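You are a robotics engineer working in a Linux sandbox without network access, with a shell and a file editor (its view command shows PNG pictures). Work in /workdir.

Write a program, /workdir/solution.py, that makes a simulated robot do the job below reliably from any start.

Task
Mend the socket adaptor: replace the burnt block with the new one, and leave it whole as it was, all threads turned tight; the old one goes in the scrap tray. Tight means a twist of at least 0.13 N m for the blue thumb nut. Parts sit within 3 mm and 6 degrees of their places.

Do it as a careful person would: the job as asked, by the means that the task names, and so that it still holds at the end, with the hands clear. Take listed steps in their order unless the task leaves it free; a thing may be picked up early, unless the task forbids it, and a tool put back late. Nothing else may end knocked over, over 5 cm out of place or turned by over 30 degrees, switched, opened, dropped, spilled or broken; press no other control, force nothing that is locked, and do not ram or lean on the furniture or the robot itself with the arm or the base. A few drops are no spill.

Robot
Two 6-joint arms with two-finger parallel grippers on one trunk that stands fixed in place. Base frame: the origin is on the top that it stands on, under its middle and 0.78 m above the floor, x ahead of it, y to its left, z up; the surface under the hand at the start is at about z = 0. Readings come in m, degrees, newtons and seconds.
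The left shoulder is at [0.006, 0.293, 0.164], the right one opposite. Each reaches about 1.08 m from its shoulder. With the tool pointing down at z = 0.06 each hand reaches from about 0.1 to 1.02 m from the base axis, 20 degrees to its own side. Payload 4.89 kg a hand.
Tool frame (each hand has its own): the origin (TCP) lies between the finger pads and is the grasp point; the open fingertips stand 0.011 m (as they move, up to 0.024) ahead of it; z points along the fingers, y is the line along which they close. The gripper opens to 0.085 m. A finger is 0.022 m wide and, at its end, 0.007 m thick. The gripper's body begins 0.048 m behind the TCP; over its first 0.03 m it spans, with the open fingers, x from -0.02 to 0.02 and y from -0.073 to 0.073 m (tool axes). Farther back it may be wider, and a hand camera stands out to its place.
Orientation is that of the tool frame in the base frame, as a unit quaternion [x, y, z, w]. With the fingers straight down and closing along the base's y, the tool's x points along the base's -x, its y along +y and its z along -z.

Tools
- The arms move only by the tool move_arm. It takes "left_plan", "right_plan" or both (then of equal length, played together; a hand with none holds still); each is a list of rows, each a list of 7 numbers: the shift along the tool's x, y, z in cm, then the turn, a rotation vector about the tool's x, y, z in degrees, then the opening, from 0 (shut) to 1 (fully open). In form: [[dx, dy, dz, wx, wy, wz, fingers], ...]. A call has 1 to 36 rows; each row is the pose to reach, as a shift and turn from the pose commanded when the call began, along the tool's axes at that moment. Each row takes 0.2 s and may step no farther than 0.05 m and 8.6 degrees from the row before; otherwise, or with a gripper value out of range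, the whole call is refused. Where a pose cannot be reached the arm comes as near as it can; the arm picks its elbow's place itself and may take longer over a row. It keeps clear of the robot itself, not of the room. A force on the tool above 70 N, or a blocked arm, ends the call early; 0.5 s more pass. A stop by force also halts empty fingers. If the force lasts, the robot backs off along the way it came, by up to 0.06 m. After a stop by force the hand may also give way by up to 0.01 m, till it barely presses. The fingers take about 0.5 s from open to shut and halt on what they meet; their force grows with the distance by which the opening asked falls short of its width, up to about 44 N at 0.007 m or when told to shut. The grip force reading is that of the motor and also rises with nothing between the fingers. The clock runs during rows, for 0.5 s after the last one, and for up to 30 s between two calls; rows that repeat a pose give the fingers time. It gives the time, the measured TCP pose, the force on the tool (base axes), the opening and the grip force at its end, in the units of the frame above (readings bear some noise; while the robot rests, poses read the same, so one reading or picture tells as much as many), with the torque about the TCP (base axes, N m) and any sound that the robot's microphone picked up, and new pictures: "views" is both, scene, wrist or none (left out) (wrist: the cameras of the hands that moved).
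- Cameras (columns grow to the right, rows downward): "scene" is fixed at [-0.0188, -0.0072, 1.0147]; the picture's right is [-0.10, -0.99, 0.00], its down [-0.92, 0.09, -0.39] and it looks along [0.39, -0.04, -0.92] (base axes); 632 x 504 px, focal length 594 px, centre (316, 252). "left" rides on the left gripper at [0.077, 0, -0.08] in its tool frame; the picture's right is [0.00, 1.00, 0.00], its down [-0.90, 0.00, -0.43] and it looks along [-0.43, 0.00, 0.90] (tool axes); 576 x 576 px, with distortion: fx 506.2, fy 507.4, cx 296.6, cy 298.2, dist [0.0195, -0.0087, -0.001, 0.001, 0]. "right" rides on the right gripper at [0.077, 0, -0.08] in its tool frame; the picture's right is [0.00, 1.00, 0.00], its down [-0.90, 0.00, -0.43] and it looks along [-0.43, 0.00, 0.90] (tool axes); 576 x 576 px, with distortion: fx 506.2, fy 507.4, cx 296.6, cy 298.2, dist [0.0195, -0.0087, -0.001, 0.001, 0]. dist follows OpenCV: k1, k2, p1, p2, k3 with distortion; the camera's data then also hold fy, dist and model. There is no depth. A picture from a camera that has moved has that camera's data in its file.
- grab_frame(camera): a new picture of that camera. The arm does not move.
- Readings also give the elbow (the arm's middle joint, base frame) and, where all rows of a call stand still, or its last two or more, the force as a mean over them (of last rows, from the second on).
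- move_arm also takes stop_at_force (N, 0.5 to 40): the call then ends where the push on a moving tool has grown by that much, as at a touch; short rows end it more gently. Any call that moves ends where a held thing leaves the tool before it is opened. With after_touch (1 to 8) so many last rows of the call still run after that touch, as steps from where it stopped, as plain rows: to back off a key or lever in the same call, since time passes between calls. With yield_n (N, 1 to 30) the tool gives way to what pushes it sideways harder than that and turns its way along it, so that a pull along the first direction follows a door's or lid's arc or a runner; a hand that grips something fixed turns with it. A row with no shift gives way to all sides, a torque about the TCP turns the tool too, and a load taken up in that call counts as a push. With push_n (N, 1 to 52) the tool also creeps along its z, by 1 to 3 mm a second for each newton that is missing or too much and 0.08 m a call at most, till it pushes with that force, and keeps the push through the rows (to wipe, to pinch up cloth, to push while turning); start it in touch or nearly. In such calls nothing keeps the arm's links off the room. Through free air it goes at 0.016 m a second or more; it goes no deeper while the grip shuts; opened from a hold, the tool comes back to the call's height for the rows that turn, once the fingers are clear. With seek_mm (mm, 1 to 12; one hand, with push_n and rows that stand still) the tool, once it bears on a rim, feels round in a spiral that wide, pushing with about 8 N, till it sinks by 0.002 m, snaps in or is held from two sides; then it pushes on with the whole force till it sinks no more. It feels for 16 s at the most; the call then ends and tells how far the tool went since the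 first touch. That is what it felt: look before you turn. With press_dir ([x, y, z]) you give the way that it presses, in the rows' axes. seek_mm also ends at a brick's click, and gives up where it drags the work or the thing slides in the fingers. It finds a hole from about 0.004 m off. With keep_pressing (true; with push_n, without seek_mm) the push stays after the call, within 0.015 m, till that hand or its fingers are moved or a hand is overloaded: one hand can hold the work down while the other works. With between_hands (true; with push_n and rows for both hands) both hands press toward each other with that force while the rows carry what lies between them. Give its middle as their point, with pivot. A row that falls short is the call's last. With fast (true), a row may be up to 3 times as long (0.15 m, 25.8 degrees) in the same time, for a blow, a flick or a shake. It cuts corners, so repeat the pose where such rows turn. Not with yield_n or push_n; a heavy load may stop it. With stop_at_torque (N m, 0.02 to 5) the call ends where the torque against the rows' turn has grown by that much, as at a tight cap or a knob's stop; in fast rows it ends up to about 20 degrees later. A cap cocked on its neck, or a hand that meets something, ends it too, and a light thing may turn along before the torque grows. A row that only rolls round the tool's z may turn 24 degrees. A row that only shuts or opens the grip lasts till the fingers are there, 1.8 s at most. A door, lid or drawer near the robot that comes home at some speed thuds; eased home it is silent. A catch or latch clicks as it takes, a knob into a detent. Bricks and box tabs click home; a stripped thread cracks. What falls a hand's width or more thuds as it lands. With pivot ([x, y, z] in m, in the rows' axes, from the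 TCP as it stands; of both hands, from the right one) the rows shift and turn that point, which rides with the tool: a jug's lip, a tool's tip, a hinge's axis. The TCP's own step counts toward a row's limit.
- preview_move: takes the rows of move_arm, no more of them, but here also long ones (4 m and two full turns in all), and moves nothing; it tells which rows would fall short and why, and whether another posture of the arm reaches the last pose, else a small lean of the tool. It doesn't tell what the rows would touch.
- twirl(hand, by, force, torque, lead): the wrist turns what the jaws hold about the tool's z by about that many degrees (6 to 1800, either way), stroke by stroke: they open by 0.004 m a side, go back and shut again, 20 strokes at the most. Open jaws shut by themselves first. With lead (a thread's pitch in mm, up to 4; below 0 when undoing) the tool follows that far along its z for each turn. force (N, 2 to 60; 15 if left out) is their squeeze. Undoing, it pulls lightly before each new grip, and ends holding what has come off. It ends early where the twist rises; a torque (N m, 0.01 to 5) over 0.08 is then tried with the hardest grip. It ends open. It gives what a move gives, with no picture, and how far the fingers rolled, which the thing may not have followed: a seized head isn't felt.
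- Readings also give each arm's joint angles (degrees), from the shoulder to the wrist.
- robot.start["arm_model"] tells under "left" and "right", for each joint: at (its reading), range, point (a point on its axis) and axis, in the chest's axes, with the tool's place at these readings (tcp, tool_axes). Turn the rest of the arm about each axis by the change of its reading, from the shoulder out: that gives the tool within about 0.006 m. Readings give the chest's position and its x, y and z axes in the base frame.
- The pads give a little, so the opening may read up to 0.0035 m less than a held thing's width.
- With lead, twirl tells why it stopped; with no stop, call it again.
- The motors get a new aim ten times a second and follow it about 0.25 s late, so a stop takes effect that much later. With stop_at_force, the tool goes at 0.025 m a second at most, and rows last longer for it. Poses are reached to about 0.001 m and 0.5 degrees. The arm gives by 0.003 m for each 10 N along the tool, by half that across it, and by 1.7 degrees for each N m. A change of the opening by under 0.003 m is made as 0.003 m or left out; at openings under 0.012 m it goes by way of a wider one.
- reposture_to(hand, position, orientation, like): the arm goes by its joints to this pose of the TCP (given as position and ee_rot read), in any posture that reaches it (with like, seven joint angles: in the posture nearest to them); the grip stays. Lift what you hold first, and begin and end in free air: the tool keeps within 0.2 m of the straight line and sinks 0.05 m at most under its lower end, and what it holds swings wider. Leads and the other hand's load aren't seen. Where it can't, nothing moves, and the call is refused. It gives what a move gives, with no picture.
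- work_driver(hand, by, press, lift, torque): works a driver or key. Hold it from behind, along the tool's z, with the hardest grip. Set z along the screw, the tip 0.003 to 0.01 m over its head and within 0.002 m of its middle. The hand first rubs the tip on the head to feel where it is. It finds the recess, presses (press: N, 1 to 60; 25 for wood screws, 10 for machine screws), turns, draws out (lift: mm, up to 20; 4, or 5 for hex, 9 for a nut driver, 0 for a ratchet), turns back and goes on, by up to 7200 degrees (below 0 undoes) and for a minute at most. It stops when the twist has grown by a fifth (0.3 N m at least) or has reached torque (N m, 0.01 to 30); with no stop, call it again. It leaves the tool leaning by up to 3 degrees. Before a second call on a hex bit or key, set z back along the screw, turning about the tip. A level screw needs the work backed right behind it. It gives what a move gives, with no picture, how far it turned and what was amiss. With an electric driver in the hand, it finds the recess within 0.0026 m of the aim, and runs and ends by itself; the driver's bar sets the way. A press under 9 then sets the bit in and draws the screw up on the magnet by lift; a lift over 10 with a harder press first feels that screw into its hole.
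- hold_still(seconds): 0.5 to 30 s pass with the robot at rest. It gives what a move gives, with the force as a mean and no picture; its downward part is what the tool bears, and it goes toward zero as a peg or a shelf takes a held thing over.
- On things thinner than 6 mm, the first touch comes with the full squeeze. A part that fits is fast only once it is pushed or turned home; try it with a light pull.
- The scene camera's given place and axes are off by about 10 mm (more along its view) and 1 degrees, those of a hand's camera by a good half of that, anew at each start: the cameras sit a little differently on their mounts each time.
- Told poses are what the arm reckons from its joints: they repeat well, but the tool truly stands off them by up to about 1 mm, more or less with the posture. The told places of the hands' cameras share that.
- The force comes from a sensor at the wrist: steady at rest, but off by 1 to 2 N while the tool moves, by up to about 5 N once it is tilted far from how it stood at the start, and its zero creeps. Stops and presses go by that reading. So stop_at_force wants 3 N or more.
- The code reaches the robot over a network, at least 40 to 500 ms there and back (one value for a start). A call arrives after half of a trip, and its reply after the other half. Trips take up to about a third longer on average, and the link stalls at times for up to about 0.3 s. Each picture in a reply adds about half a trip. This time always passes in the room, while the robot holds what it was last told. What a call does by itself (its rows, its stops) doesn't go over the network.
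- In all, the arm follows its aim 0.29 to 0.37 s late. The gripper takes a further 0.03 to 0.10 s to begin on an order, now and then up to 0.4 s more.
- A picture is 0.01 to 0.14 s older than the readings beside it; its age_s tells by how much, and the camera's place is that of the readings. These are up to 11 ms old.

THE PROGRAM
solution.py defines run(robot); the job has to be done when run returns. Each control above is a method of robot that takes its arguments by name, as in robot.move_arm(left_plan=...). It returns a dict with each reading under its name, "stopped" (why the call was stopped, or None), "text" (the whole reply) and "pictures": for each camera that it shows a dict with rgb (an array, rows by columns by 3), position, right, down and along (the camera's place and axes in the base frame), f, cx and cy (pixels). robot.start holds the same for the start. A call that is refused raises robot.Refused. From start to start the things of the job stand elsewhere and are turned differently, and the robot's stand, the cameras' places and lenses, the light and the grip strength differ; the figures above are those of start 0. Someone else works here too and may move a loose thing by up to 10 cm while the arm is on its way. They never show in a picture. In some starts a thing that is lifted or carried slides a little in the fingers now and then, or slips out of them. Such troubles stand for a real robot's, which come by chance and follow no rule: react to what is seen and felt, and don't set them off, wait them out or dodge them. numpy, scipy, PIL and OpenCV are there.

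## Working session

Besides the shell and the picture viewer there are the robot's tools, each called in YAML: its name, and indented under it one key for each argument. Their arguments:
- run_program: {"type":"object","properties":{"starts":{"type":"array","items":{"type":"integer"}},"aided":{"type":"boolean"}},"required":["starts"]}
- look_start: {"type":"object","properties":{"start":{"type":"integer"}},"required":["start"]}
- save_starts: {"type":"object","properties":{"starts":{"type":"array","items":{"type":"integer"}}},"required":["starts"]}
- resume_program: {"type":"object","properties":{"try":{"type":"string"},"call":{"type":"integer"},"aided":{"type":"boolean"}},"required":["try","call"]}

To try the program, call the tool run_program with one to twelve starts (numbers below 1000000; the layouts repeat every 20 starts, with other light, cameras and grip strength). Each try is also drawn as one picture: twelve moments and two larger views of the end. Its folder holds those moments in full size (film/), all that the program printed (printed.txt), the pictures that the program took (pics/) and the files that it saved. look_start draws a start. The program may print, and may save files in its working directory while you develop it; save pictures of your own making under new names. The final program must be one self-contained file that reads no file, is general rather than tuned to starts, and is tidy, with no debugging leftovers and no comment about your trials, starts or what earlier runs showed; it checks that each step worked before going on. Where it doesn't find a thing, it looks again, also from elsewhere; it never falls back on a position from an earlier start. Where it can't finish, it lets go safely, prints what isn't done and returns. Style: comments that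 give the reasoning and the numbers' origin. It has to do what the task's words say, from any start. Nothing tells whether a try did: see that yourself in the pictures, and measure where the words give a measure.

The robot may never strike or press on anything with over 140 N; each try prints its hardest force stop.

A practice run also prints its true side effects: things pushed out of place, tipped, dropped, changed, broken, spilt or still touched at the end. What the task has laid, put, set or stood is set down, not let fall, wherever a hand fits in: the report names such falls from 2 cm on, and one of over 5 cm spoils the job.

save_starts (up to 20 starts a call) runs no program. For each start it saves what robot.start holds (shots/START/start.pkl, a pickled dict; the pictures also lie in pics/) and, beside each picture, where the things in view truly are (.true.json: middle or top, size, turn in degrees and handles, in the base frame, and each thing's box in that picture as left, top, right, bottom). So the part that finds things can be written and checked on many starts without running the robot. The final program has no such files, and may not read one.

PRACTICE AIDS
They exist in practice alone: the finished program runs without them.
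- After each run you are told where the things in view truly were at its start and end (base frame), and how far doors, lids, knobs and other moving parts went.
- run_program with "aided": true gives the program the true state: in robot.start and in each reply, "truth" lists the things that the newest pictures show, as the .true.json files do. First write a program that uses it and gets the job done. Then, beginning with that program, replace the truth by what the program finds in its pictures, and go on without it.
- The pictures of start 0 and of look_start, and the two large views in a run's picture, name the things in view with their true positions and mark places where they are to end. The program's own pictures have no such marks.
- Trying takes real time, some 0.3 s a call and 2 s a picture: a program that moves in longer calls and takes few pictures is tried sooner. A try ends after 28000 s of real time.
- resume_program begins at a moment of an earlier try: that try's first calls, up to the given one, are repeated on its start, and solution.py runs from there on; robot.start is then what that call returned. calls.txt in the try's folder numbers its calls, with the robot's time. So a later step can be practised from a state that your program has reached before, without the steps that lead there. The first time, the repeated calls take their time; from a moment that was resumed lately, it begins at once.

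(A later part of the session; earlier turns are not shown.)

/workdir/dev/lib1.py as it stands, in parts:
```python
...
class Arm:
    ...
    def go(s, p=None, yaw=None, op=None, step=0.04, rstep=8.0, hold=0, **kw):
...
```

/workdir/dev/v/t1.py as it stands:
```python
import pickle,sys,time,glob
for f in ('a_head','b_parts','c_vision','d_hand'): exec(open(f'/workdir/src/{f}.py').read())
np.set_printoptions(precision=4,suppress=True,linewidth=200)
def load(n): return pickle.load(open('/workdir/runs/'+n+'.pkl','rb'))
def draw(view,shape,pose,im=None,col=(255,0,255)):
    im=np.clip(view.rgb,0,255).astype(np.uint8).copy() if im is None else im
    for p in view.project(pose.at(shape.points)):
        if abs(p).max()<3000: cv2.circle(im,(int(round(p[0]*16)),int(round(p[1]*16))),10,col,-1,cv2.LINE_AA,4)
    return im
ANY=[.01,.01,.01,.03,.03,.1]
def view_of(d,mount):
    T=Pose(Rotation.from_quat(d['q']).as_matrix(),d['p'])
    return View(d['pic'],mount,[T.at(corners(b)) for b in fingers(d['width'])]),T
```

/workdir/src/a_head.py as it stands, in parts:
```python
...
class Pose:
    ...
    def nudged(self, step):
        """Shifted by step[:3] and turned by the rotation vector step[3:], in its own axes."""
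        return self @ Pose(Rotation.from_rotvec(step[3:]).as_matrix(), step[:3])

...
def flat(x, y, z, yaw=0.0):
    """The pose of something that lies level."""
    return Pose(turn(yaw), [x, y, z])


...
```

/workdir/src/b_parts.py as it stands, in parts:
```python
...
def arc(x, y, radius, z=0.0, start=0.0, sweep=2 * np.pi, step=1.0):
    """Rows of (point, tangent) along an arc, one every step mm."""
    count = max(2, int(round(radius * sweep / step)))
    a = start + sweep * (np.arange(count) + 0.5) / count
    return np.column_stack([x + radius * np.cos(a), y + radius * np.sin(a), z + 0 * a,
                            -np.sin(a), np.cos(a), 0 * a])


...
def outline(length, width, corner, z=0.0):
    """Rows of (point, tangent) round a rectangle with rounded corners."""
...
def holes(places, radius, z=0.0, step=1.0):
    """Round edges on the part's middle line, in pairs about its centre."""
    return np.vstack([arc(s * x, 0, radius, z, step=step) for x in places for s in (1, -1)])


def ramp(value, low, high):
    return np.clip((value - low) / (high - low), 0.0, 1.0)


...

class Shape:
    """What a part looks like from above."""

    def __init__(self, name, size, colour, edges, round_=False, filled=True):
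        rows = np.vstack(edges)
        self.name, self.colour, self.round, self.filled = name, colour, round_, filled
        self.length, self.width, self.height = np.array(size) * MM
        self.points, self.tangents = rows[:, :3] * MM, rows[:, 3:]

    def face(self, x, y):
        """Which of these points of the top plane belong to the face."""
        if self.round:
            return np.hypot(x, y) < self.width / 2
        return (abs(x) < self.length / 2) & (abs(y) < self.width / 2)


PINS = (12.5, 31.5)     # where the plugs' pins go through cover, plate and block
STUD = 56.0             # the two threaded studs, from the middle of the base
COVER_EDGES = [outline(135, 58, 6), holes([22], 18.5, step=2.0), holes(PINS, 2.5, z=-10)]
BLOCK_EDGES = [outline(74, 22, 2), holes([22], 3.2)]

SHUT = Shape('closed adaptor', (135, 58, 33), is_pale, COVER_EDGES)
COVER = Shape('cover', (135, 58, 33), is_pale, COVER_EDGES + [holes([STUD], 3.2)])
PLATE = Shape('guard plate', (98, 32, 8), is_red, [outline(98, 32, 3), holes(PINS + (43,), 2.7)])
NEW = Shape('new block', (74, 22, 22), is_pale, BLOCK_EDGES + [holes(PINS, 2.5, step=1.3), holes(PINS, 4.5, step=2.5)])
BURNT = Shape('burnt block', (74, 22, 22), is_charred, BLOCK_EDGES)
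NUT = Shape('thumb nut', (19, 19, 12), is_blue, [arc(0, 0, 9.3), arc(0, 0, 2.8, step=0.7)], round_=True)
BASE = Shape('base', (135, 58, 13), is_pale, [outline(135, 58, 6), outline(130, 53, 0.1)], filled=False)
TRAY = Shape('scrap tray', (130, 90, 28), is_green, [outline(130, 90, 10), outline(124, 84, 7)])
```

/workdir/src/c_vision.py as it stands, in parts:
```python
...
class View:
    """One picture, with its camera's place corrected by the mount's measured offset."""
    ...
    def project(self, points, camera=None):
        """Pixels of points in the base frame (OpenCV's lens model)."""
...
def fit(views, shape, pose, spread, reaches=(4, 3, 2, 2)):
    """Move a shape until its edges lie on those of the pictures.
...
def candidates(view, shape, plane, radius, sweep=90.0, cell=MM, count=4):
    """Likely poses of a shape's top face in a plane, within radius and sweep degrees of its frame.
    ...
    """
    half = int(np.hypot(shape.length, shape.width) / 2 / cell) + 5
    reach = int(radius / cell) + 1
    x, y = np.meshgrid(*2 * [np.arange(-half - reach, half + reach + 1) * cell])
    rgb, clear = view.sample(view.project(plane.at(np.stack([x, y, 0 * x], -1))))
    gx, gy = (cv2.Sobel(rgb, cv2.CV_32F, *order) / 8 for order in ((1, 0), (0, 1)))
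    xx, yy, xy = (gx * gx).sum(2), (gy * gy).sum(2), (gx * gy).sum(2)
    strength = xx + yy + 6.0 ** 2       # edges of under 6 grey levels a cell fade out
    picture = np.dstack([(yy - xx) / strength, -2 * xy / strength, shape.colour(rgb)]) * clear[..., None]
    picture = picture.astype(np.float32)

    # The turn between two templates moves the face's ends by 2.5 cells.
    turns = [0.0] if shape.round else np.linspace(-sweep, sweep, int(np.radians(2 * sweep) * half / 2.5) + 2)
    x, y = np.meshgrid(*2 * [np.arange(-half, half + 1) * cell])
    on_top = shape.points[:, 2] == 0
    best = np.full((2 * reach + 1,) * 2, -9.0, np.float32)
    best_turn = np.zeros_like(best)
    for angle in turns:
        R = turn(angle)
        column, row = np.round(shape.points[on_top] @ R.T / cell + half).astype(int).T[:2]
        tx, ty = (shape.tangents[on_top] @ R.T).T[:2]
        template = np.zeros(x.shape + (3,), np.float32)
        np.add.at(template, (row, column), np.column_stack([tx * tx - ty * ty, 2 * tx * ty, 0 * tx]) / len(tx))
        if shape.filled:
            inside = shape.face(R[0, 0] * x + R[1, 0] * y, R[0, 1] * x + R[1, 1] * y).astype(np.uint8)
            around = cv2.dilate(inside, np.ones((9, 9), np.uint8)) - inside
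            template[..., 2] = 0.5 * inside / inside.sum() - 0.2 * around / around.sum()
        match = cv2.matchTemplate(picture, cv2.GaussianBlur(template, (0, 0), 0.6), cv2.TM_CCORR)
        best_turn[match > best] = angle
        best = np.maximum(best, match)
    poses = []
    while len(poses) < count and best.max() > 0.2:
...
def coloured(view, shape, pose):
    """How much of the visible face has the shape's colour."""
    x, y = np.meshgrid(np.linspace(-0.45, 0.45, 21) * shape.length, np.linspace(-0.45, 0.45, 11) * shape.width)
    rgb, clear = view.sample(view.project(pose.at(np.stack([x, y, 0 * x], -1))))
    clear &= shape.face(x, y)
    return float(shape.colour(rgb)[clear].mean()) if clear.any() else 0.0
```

View /tmp/o.png

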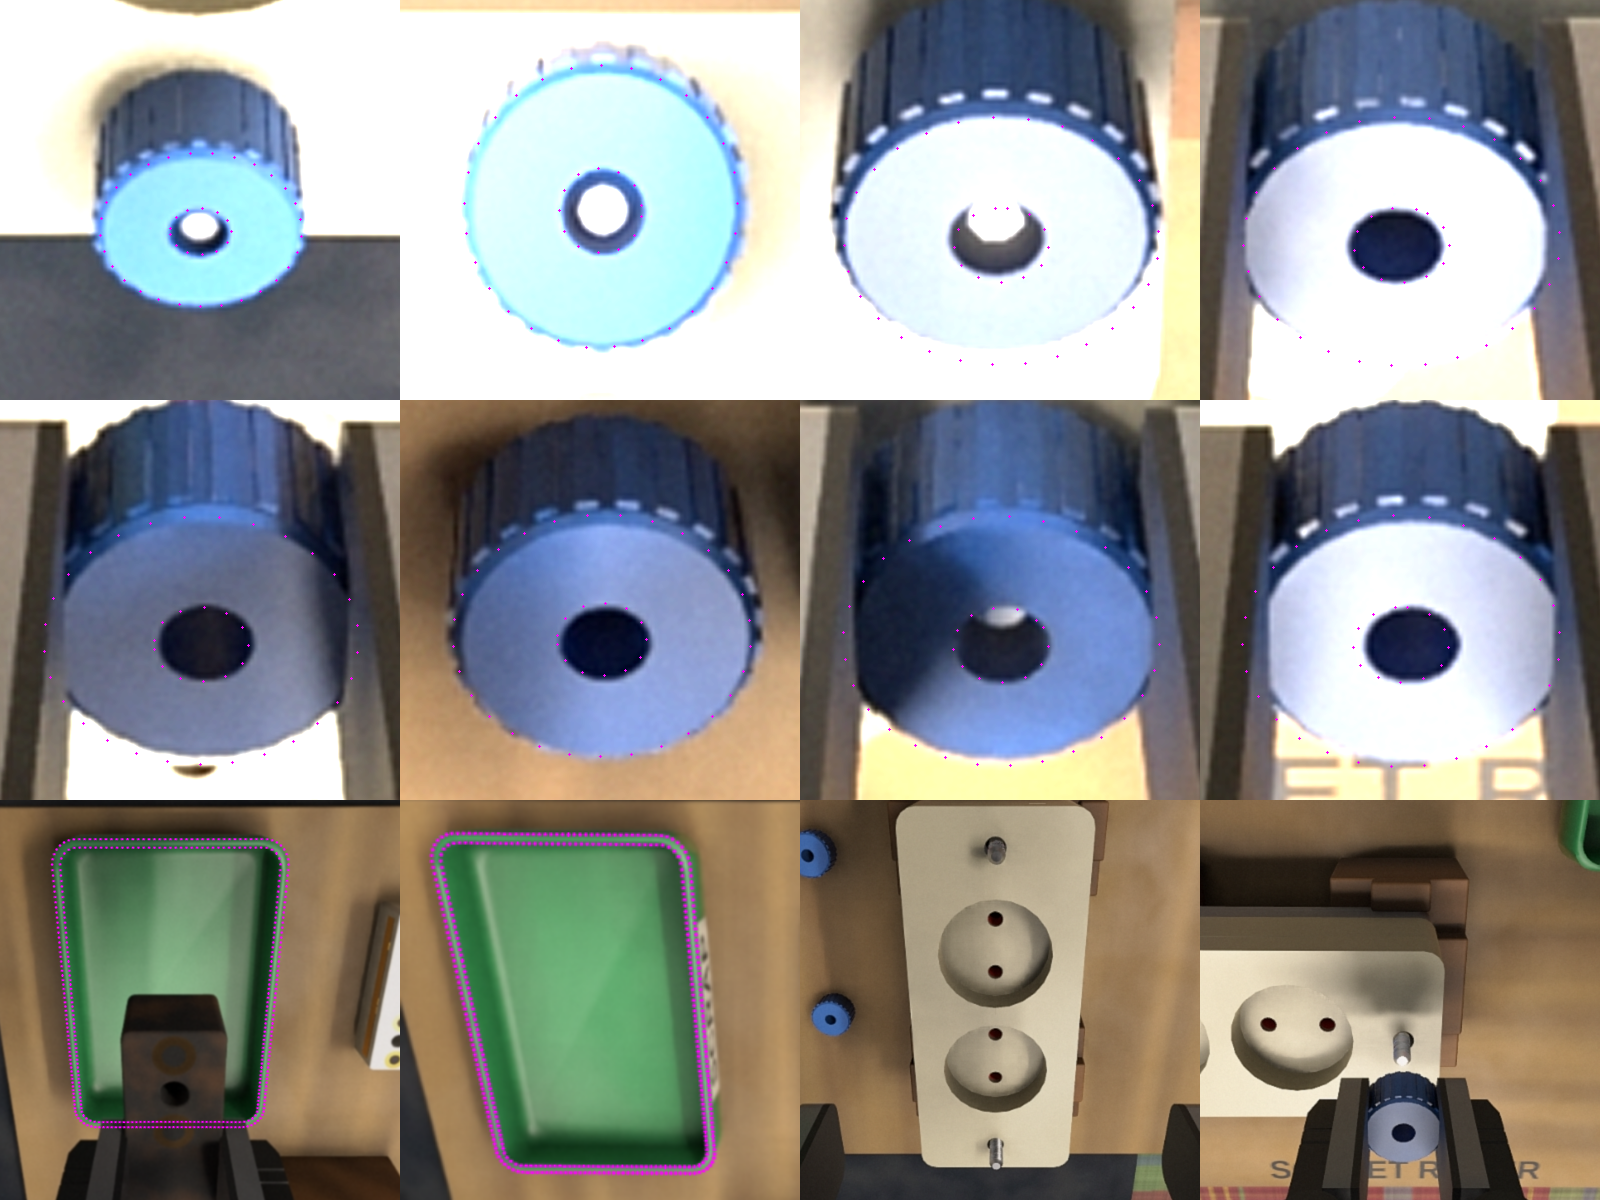

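```bash
cd /workdir; ls runs/012_start1 runs/012_start1/pics | head -50; cat runs/012_start1/pics/$(ls runs/012_start1/pics | grep json | tail -1) | head -c 600; python3 - <<'EOF'
import pickle
s=pickle.load(open('shots/0/start.pkl','rb'))
m=s['arm_model']['right']; print(m if not isinstance(m,dict) else {k:v for k,v in m.items()})
EOF
```

```text
runs/012_start1:
calls.txt
film
film.png
pics
printed.txt
s0.pkl
s0.png
solution.py
t0.pkl
t0.png
t1.pkl
t1.png
t2.pkl
t2.png
t3.pkl
t3.png
t4.pkl
t4.png
t5.pkl
t5.png
t6.pkl
t6.png

runs/012_start1/pics:
409_right.json
409_right.png
414_right.json
414_right.png
419_right.json
419_right.png
425_right.json
425_right.png
430_right.json
430_right.png
435_right.json
435_right.png
441_right.json
441_right.png
446_right.json
446_right.png
{"position": [0.2888, -0.0771, 0.2005], "right": [-0.7853, 0.619, 0.0025], "down": [0.5591, 0.7076, 0.432], "along": [0.2656, 0.3407, -0.9019], "f": 506.2, "cx": 296.6, "cy": 298.2, "fy": 507.4, "dist": [0.0195, -0.0087, -0.001, 0.001, 0], "model": "radial", "age_s": 0.054}{'at': [-11.09, -1.67, 0.0, 95.31, 93.7, 90.14, -11.18], 'range': [[-170.0, 170.0], [-95.0, 112.0], [0.0, 0.0], [2.0, 164.0], [-66.0, 273.0], [-170.0, 170.0], [-175.0, 175.0]], 'point': [[0.06, -0.42, 0.0], [0.0865, -0.2846, 0.0], [0.0865, -0.2846, 0.0], [0.0492, -0.4107, 0.4249], [0.4331, -0.486, 0.4], [0.4575, -0.3614, 0.4], [0.5557, -0.3809, 0.3001]], 'axis': [[0.0, 0.0, 1.0], [0.1923, 0.9813, 0.0], [0.0, 0.0, 0.0], [0.1923, 0.9813, 0.0], [-0.1923, -0.9813, 0.0], [-0.9813, 0.1923, -0.0011], [0.0006, -0.0027, -1.0]], 'slides': [False, False, False, False, False, False, False], 'tcp': [0.5558, -0.3812, 0.1581], 'tool_axes': [[-1.0, -0.0016, -0.0006], [-0.0016, 1.0, -0.0027], [0.0006, -0.0027, -1.0]]}
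```

```bash
cd /workdir; python3 - <<'EOF'
import re
s=open('src/b_parts.py').read()
a=s.index('class Shape:'); 
s=s[:a]+'''class Shape:
    """What a part looks like from above, and how far down its sides the fingertips go."""

    def __init__(self, name, size, colour, edges, depth=0.0, least=0.6):
        rows = np.vstack(edges)
        self.name, self.colour, self.depth, self.least = name, colour, depth * MM, least
        self.length, self.width, self.height = np.array(size) * MM
        self.round = size[0] == size[1]
        self.points, self.tangents = rows[:, :3] * MM, rows[:, 3:]

    def face(self, x, y):
        """Which of these points of the top plane belong to the face."""
        if self.round:
            return np.hypot(x, y) < self.width / 2
        return (abs(x) < self.length / 2) & (abs(y) < self.width / 2)


PINS = (12.5, 31.5)     # where the plugs' pins go through cover, plate and block
COVER_EDGES = [outline(135, 58, 6), holes([22], 18.5, step=2.0), holes(PINS, 2.5, z=-10)]
BLOCK_EDGES = [outline(74, 22, 2), holes([22], 3.2)]
CONTACTS = [holes(PINS, 2.5, step=1.3), holes(PINS, 4.5, step=2.5)]

SHUT = Shape('adaptor', (135, 58, 33), is_pale, COVER_EDGES)
COVER = Shape('cover', (135, 58, 33), is_pale, COVER_EDGES + [holes([56], 3.2)], depth=20)
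PLATE = Shape('guard plate', (98, 32, 8), is_red, [outline(98, 32, 3), holes(PINS + (43,), 2.7)], depth=6.8)
NEW = Shape('new block', (74, 22, 22), is_pale, BLOCK_EDGES + CONTACTS, depth=14)
BURNT = Shape('burnt block', (74, 22, 22), is_charred, BLOCK_EDGES, depth=14)
NUT = Shape('thumb nut', (19, 19, 12), is_blue, [arc(0, 0, 8.8), arc(0, 0, 2.7, step=0.6)], depth=9.8)
BASE = Shape('base', (135, 58, 13), None, [outline(135, 58, 6), outline(130, 53, 0.1)])
# The tray's rim is rounded and the board's edges are long and partly hidden, so fewer points match.
TRAY = Shape('scrap tray', (130, 90, 28), is_green, [outline(130, 90, 10)], least=0.35)
BOARD = Shape('board', (400, 320, 9), is_wood, [outline(400, 320, 0.1)], least=0.35)

# Heights above the rim of the base.
TOP = {NEW: 12 * MM, BURNT: 12 * MM, PLATE: 20 * MM, COVER: 33 * MM, NUT: 45 * MM}    # each part seated
STUD_TOP, CRADLE_TOP, BOARD_TOP = 44 * MM, -7 * MM, -54 * MM
STUD = 56 * MM                      # from the middle of the base to either threaded stud
CRADLE = (158 * MM, 82 * MM)        # length and width of the stand that the base lies in
TRAY_FLOOR = 4 * MM                 # above what the tray stands on
PITCH, THREAD = 0.8 * MM, 5 * MM    # a nut runs 5 mm on its thread; above that the stud is plain

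'''
s=s.replace('''class Shape:''','''def is_wood(rgb):
    total = rgb.sum(-1) + 60.0
    return ramp((rgb[..., 0] - rgb[..., 2]) / total, 0.08, 0.14) * ramp((rgb[..., 1] - rgb[..., 2]) / total, 0.03, 0.06)


class Shape:''')
open('src/b_parts.py','w').write(s)
s=open('src/c_vision.py').read()
s=s.replace('if shape.filled:','if shape.colour:').replace("shape.colour(rgb)]) * clear[..., None]\n    picture = picture.astype(np.float32)","shape.colour(rgb) if shape.colour else 0 * xx])\n    picture = (picture * clear[..., None]).astype(np.float32)")
s+='''
def find(view, shape, planes, radius, spread, sweep=90.0, by_colour=True):
    """Every match of a shape within radius of the planes' origins, the best first."""
    matches = []
    for plane in planes:
        # A cell is about two pixels, and fine enough for the shape's smallest features.
        cell = max(2 * np.linalg.norm(plane.t - view.camera.t) / view.focal[0], shape.length / 170)
        cell = min(cell, shape.width / 16)
        for start in candidates(view, shape, plane, radius, sweep, cell):
            found = fit([view], shape, start, spread)
            if (found.score >= shape.least and found.seen >= 0.5
                    and not (by_colour and shape.colour and coloured(view, shape, found.pose) < 0.35)):
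                matches.append(found)
    return sorted(matches, key=lambda found: -found.score)


def calibrate(views, matches, height):
    """The camera's offset on its mount and the cover's pose, from views of it from all sides.

    An error of the mount turns with the wrist while the cover stays put, which tells them apart.
    """
    def residuals(x):
        points = flat(x[6], x[7], height, x[8]).at(SHUT.points)
        rows = [x[:6] / [0.006, 0.006, 0.006, 0.01, 0.01, 0.01]]    # the mount's stated tolerance
        for view, match in zip(views, matches):
            pixels, normals, weights = match.pairs[0]
            rows.append(((view.project(points, view.told.nudged(x[:6])) - pixels) * normals).sum(1) * weights)
        return np.hstack(rows)

    first = matches[0].pose
    best = least_squares(residuals, [0, 0, 0, 0, 0, 0, first.t[0], first.t[1], first.yaw], loss='soft_l1',
                         x_scale=[MM] * 3 + [0.005] * 3 + [MM, MM, 0.5])
    return best.x[:6], flat(best.x[6], best.x[7], height, best.x[8]), np.sqrt(np.mean(best.fun ** 2))

'''
open('src/c_vision.py','w').write(s)
EOF
cat > /tmp/t.py <<'EOF'
exec(open('dev/v/t1.py').read())
import json
for i in range(20):
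    s=pickle.load(open(f'shots/{i}/start.pkl','rb'))
    t=json.load(open(f'shots/{i}/pics/000_scene.true.json')); t=t if isinstance(t,list) else t['things']
    c=np.array([x for x in t if 'cover' in x['name']][0]['centre'])
    v=View(s['pictures']['scene']); t0=time.time()
    cs=candidates(v,SHUT,flat(.4,0,.096,0),0.4,90,2*MM,count=12); out=[]
    for p in cs:
        f=fit([v],SHUT,p,[.01,.01,.01,.02,.02,.1])
        nut=[coloured(v,NUT,f.pose@flat(e*STUD,0,.010)) for e in (1,-1)]
        out.append((round(float(f.score+min(nut)),2),round(float(f.score),2),round(min(nut),2),round(coloured(v,SHUT,f.pose),2),np.round((f.pose.t-c)[:2]*1e3).tolist(),round(float(f.pose.yaw))))
    out.sort(reverse=True); print(i,out[0],out[1],round(time.time()-t0,1))
EOF
python3 /tmp/t.py
```

```text
0 (1.89, 1.0, 0.89, 0.93, [-13.0, 10.0], -90) (0.88, 0.76, 0.12, 0.97, [201.0, -5.0], -90) 1.9
1 (1.83, 0.86, 0.98, 0.91, [-15.0, -6.0], 89) (0.56, 0.56, 0.0, 0.87, [-13.0, 35.0], -90) 1.8
2 (1.96, 1.0, 0.96, 0.92, [-2.0, -2.0], -90) (0.98, 0.73, 0.25, 0.97, [225.0, -17.0], 89) 1.9
3 (1.85, 0.86, 0.98, 0.87, [-4.0, 2.0], -89) (0.55, 0.55, 0.0, 0.67, [-6.0, 42.0], 90) 1.9
4 (1.83, 0.86, 0.97, 0.9, [-8.0, 18.0], 90) (0.61, 0.61, 0.0, 1.0, [9.0, -437.0], 4) 1.8
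5 (1.82, 1.0, 0.82, 0.94, [-21.0, -2.0], -90) (0.74, 0.58, 0.16, 0.99, [206.0, -18.0], 89) 1.8
6 (1.83, 0.85, 0.98, 0.91, [1.0, -10.0], 90) (0.54, 0.54, 0.0, 0.8, [1.0, -54.0], -90) 1.8
7 (1.88, 0.88, 0.99, 0.89, [13.0, -13.0], -90) (0.58, 0.58, 0.0, 0.88, [12.0, 32.0], -90) 1.8
8 (1.92, 1.0, 0.92, 0.93, [2.0, 10.0], 90) (0.93, 0.78, 0.15, 0.98, [216.0, -4.0], 89) 1.9
9 (1.86, 0.87, 0.99, 0.9, [-11.0, 1.0], -90) (0.53, 0.53, 0.0, 0.71, [-10.0, -45.0], 90) 1.8
10 (1.97, 1.0, 0.97, 0.92, [-23.0, -17.0], -89) (1.03, 0.76, 0.27, 0.96, [204.0, -32.0], -89) 1.9
11 (1.79, 0.99, 0.8, 0.94, [2.0, -27.0], -90) (0.74, 0.69, 0.05, 0.95, [220.0, -41.0], -90) 1.9
12 (1.93, 1.0, 0.93, 0.92, [-19.0, -1.0], 90) (0.99, 0.77, 0.22, 0.97, [199.0, -16.0], 90) 2.0
13 (1.88, 0.89, 0.99, 0.89, [-6.0, 25.0], 90) (0.54, 0.54, 0.0, 0.71, [-5.0, 67.0], -89) 1.9
14 (1.87, 0.87, 0.99, 0.9, [-4.0, -5.0], 90) (0.55, 0.55, 0.0, 0.74, [-5.0, -46.0], 90) 1.9
15 (1.84, 0.85, 0.99, 0.91, [11.0, 1.0], -89) (0.57, 0.57, 0.0, 0.89, [10.0, 44.0], -88) 1.9
16 (1.85, 1.0, 0.85, 0.93, [22.0, 15.0], 90) (0.87, 0.76, 0.11, 0.98, [237.0, 1.0], 90) 1.9
17 (1.86, 0.87, 0.99, 0.88, [28.0, 18.0], -88) (0.61, 0.61, 0.0, 0.95, [40.0, -398.0], 3) 1.9
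18 (1.78, 0.8, 0.99, 0.88, [-15.0, 6.0], -90) (0.66, 0.66, 0.0, 0.91, [-9.0, -416.0], 0) 1.9
19 (1.88, 0.88, 0.99, 0.89, [-3.0, -27.0], 89) (0.82, 0.5, 0.32, 0.92, [-4.0, -11.0], -90) 2.0
```

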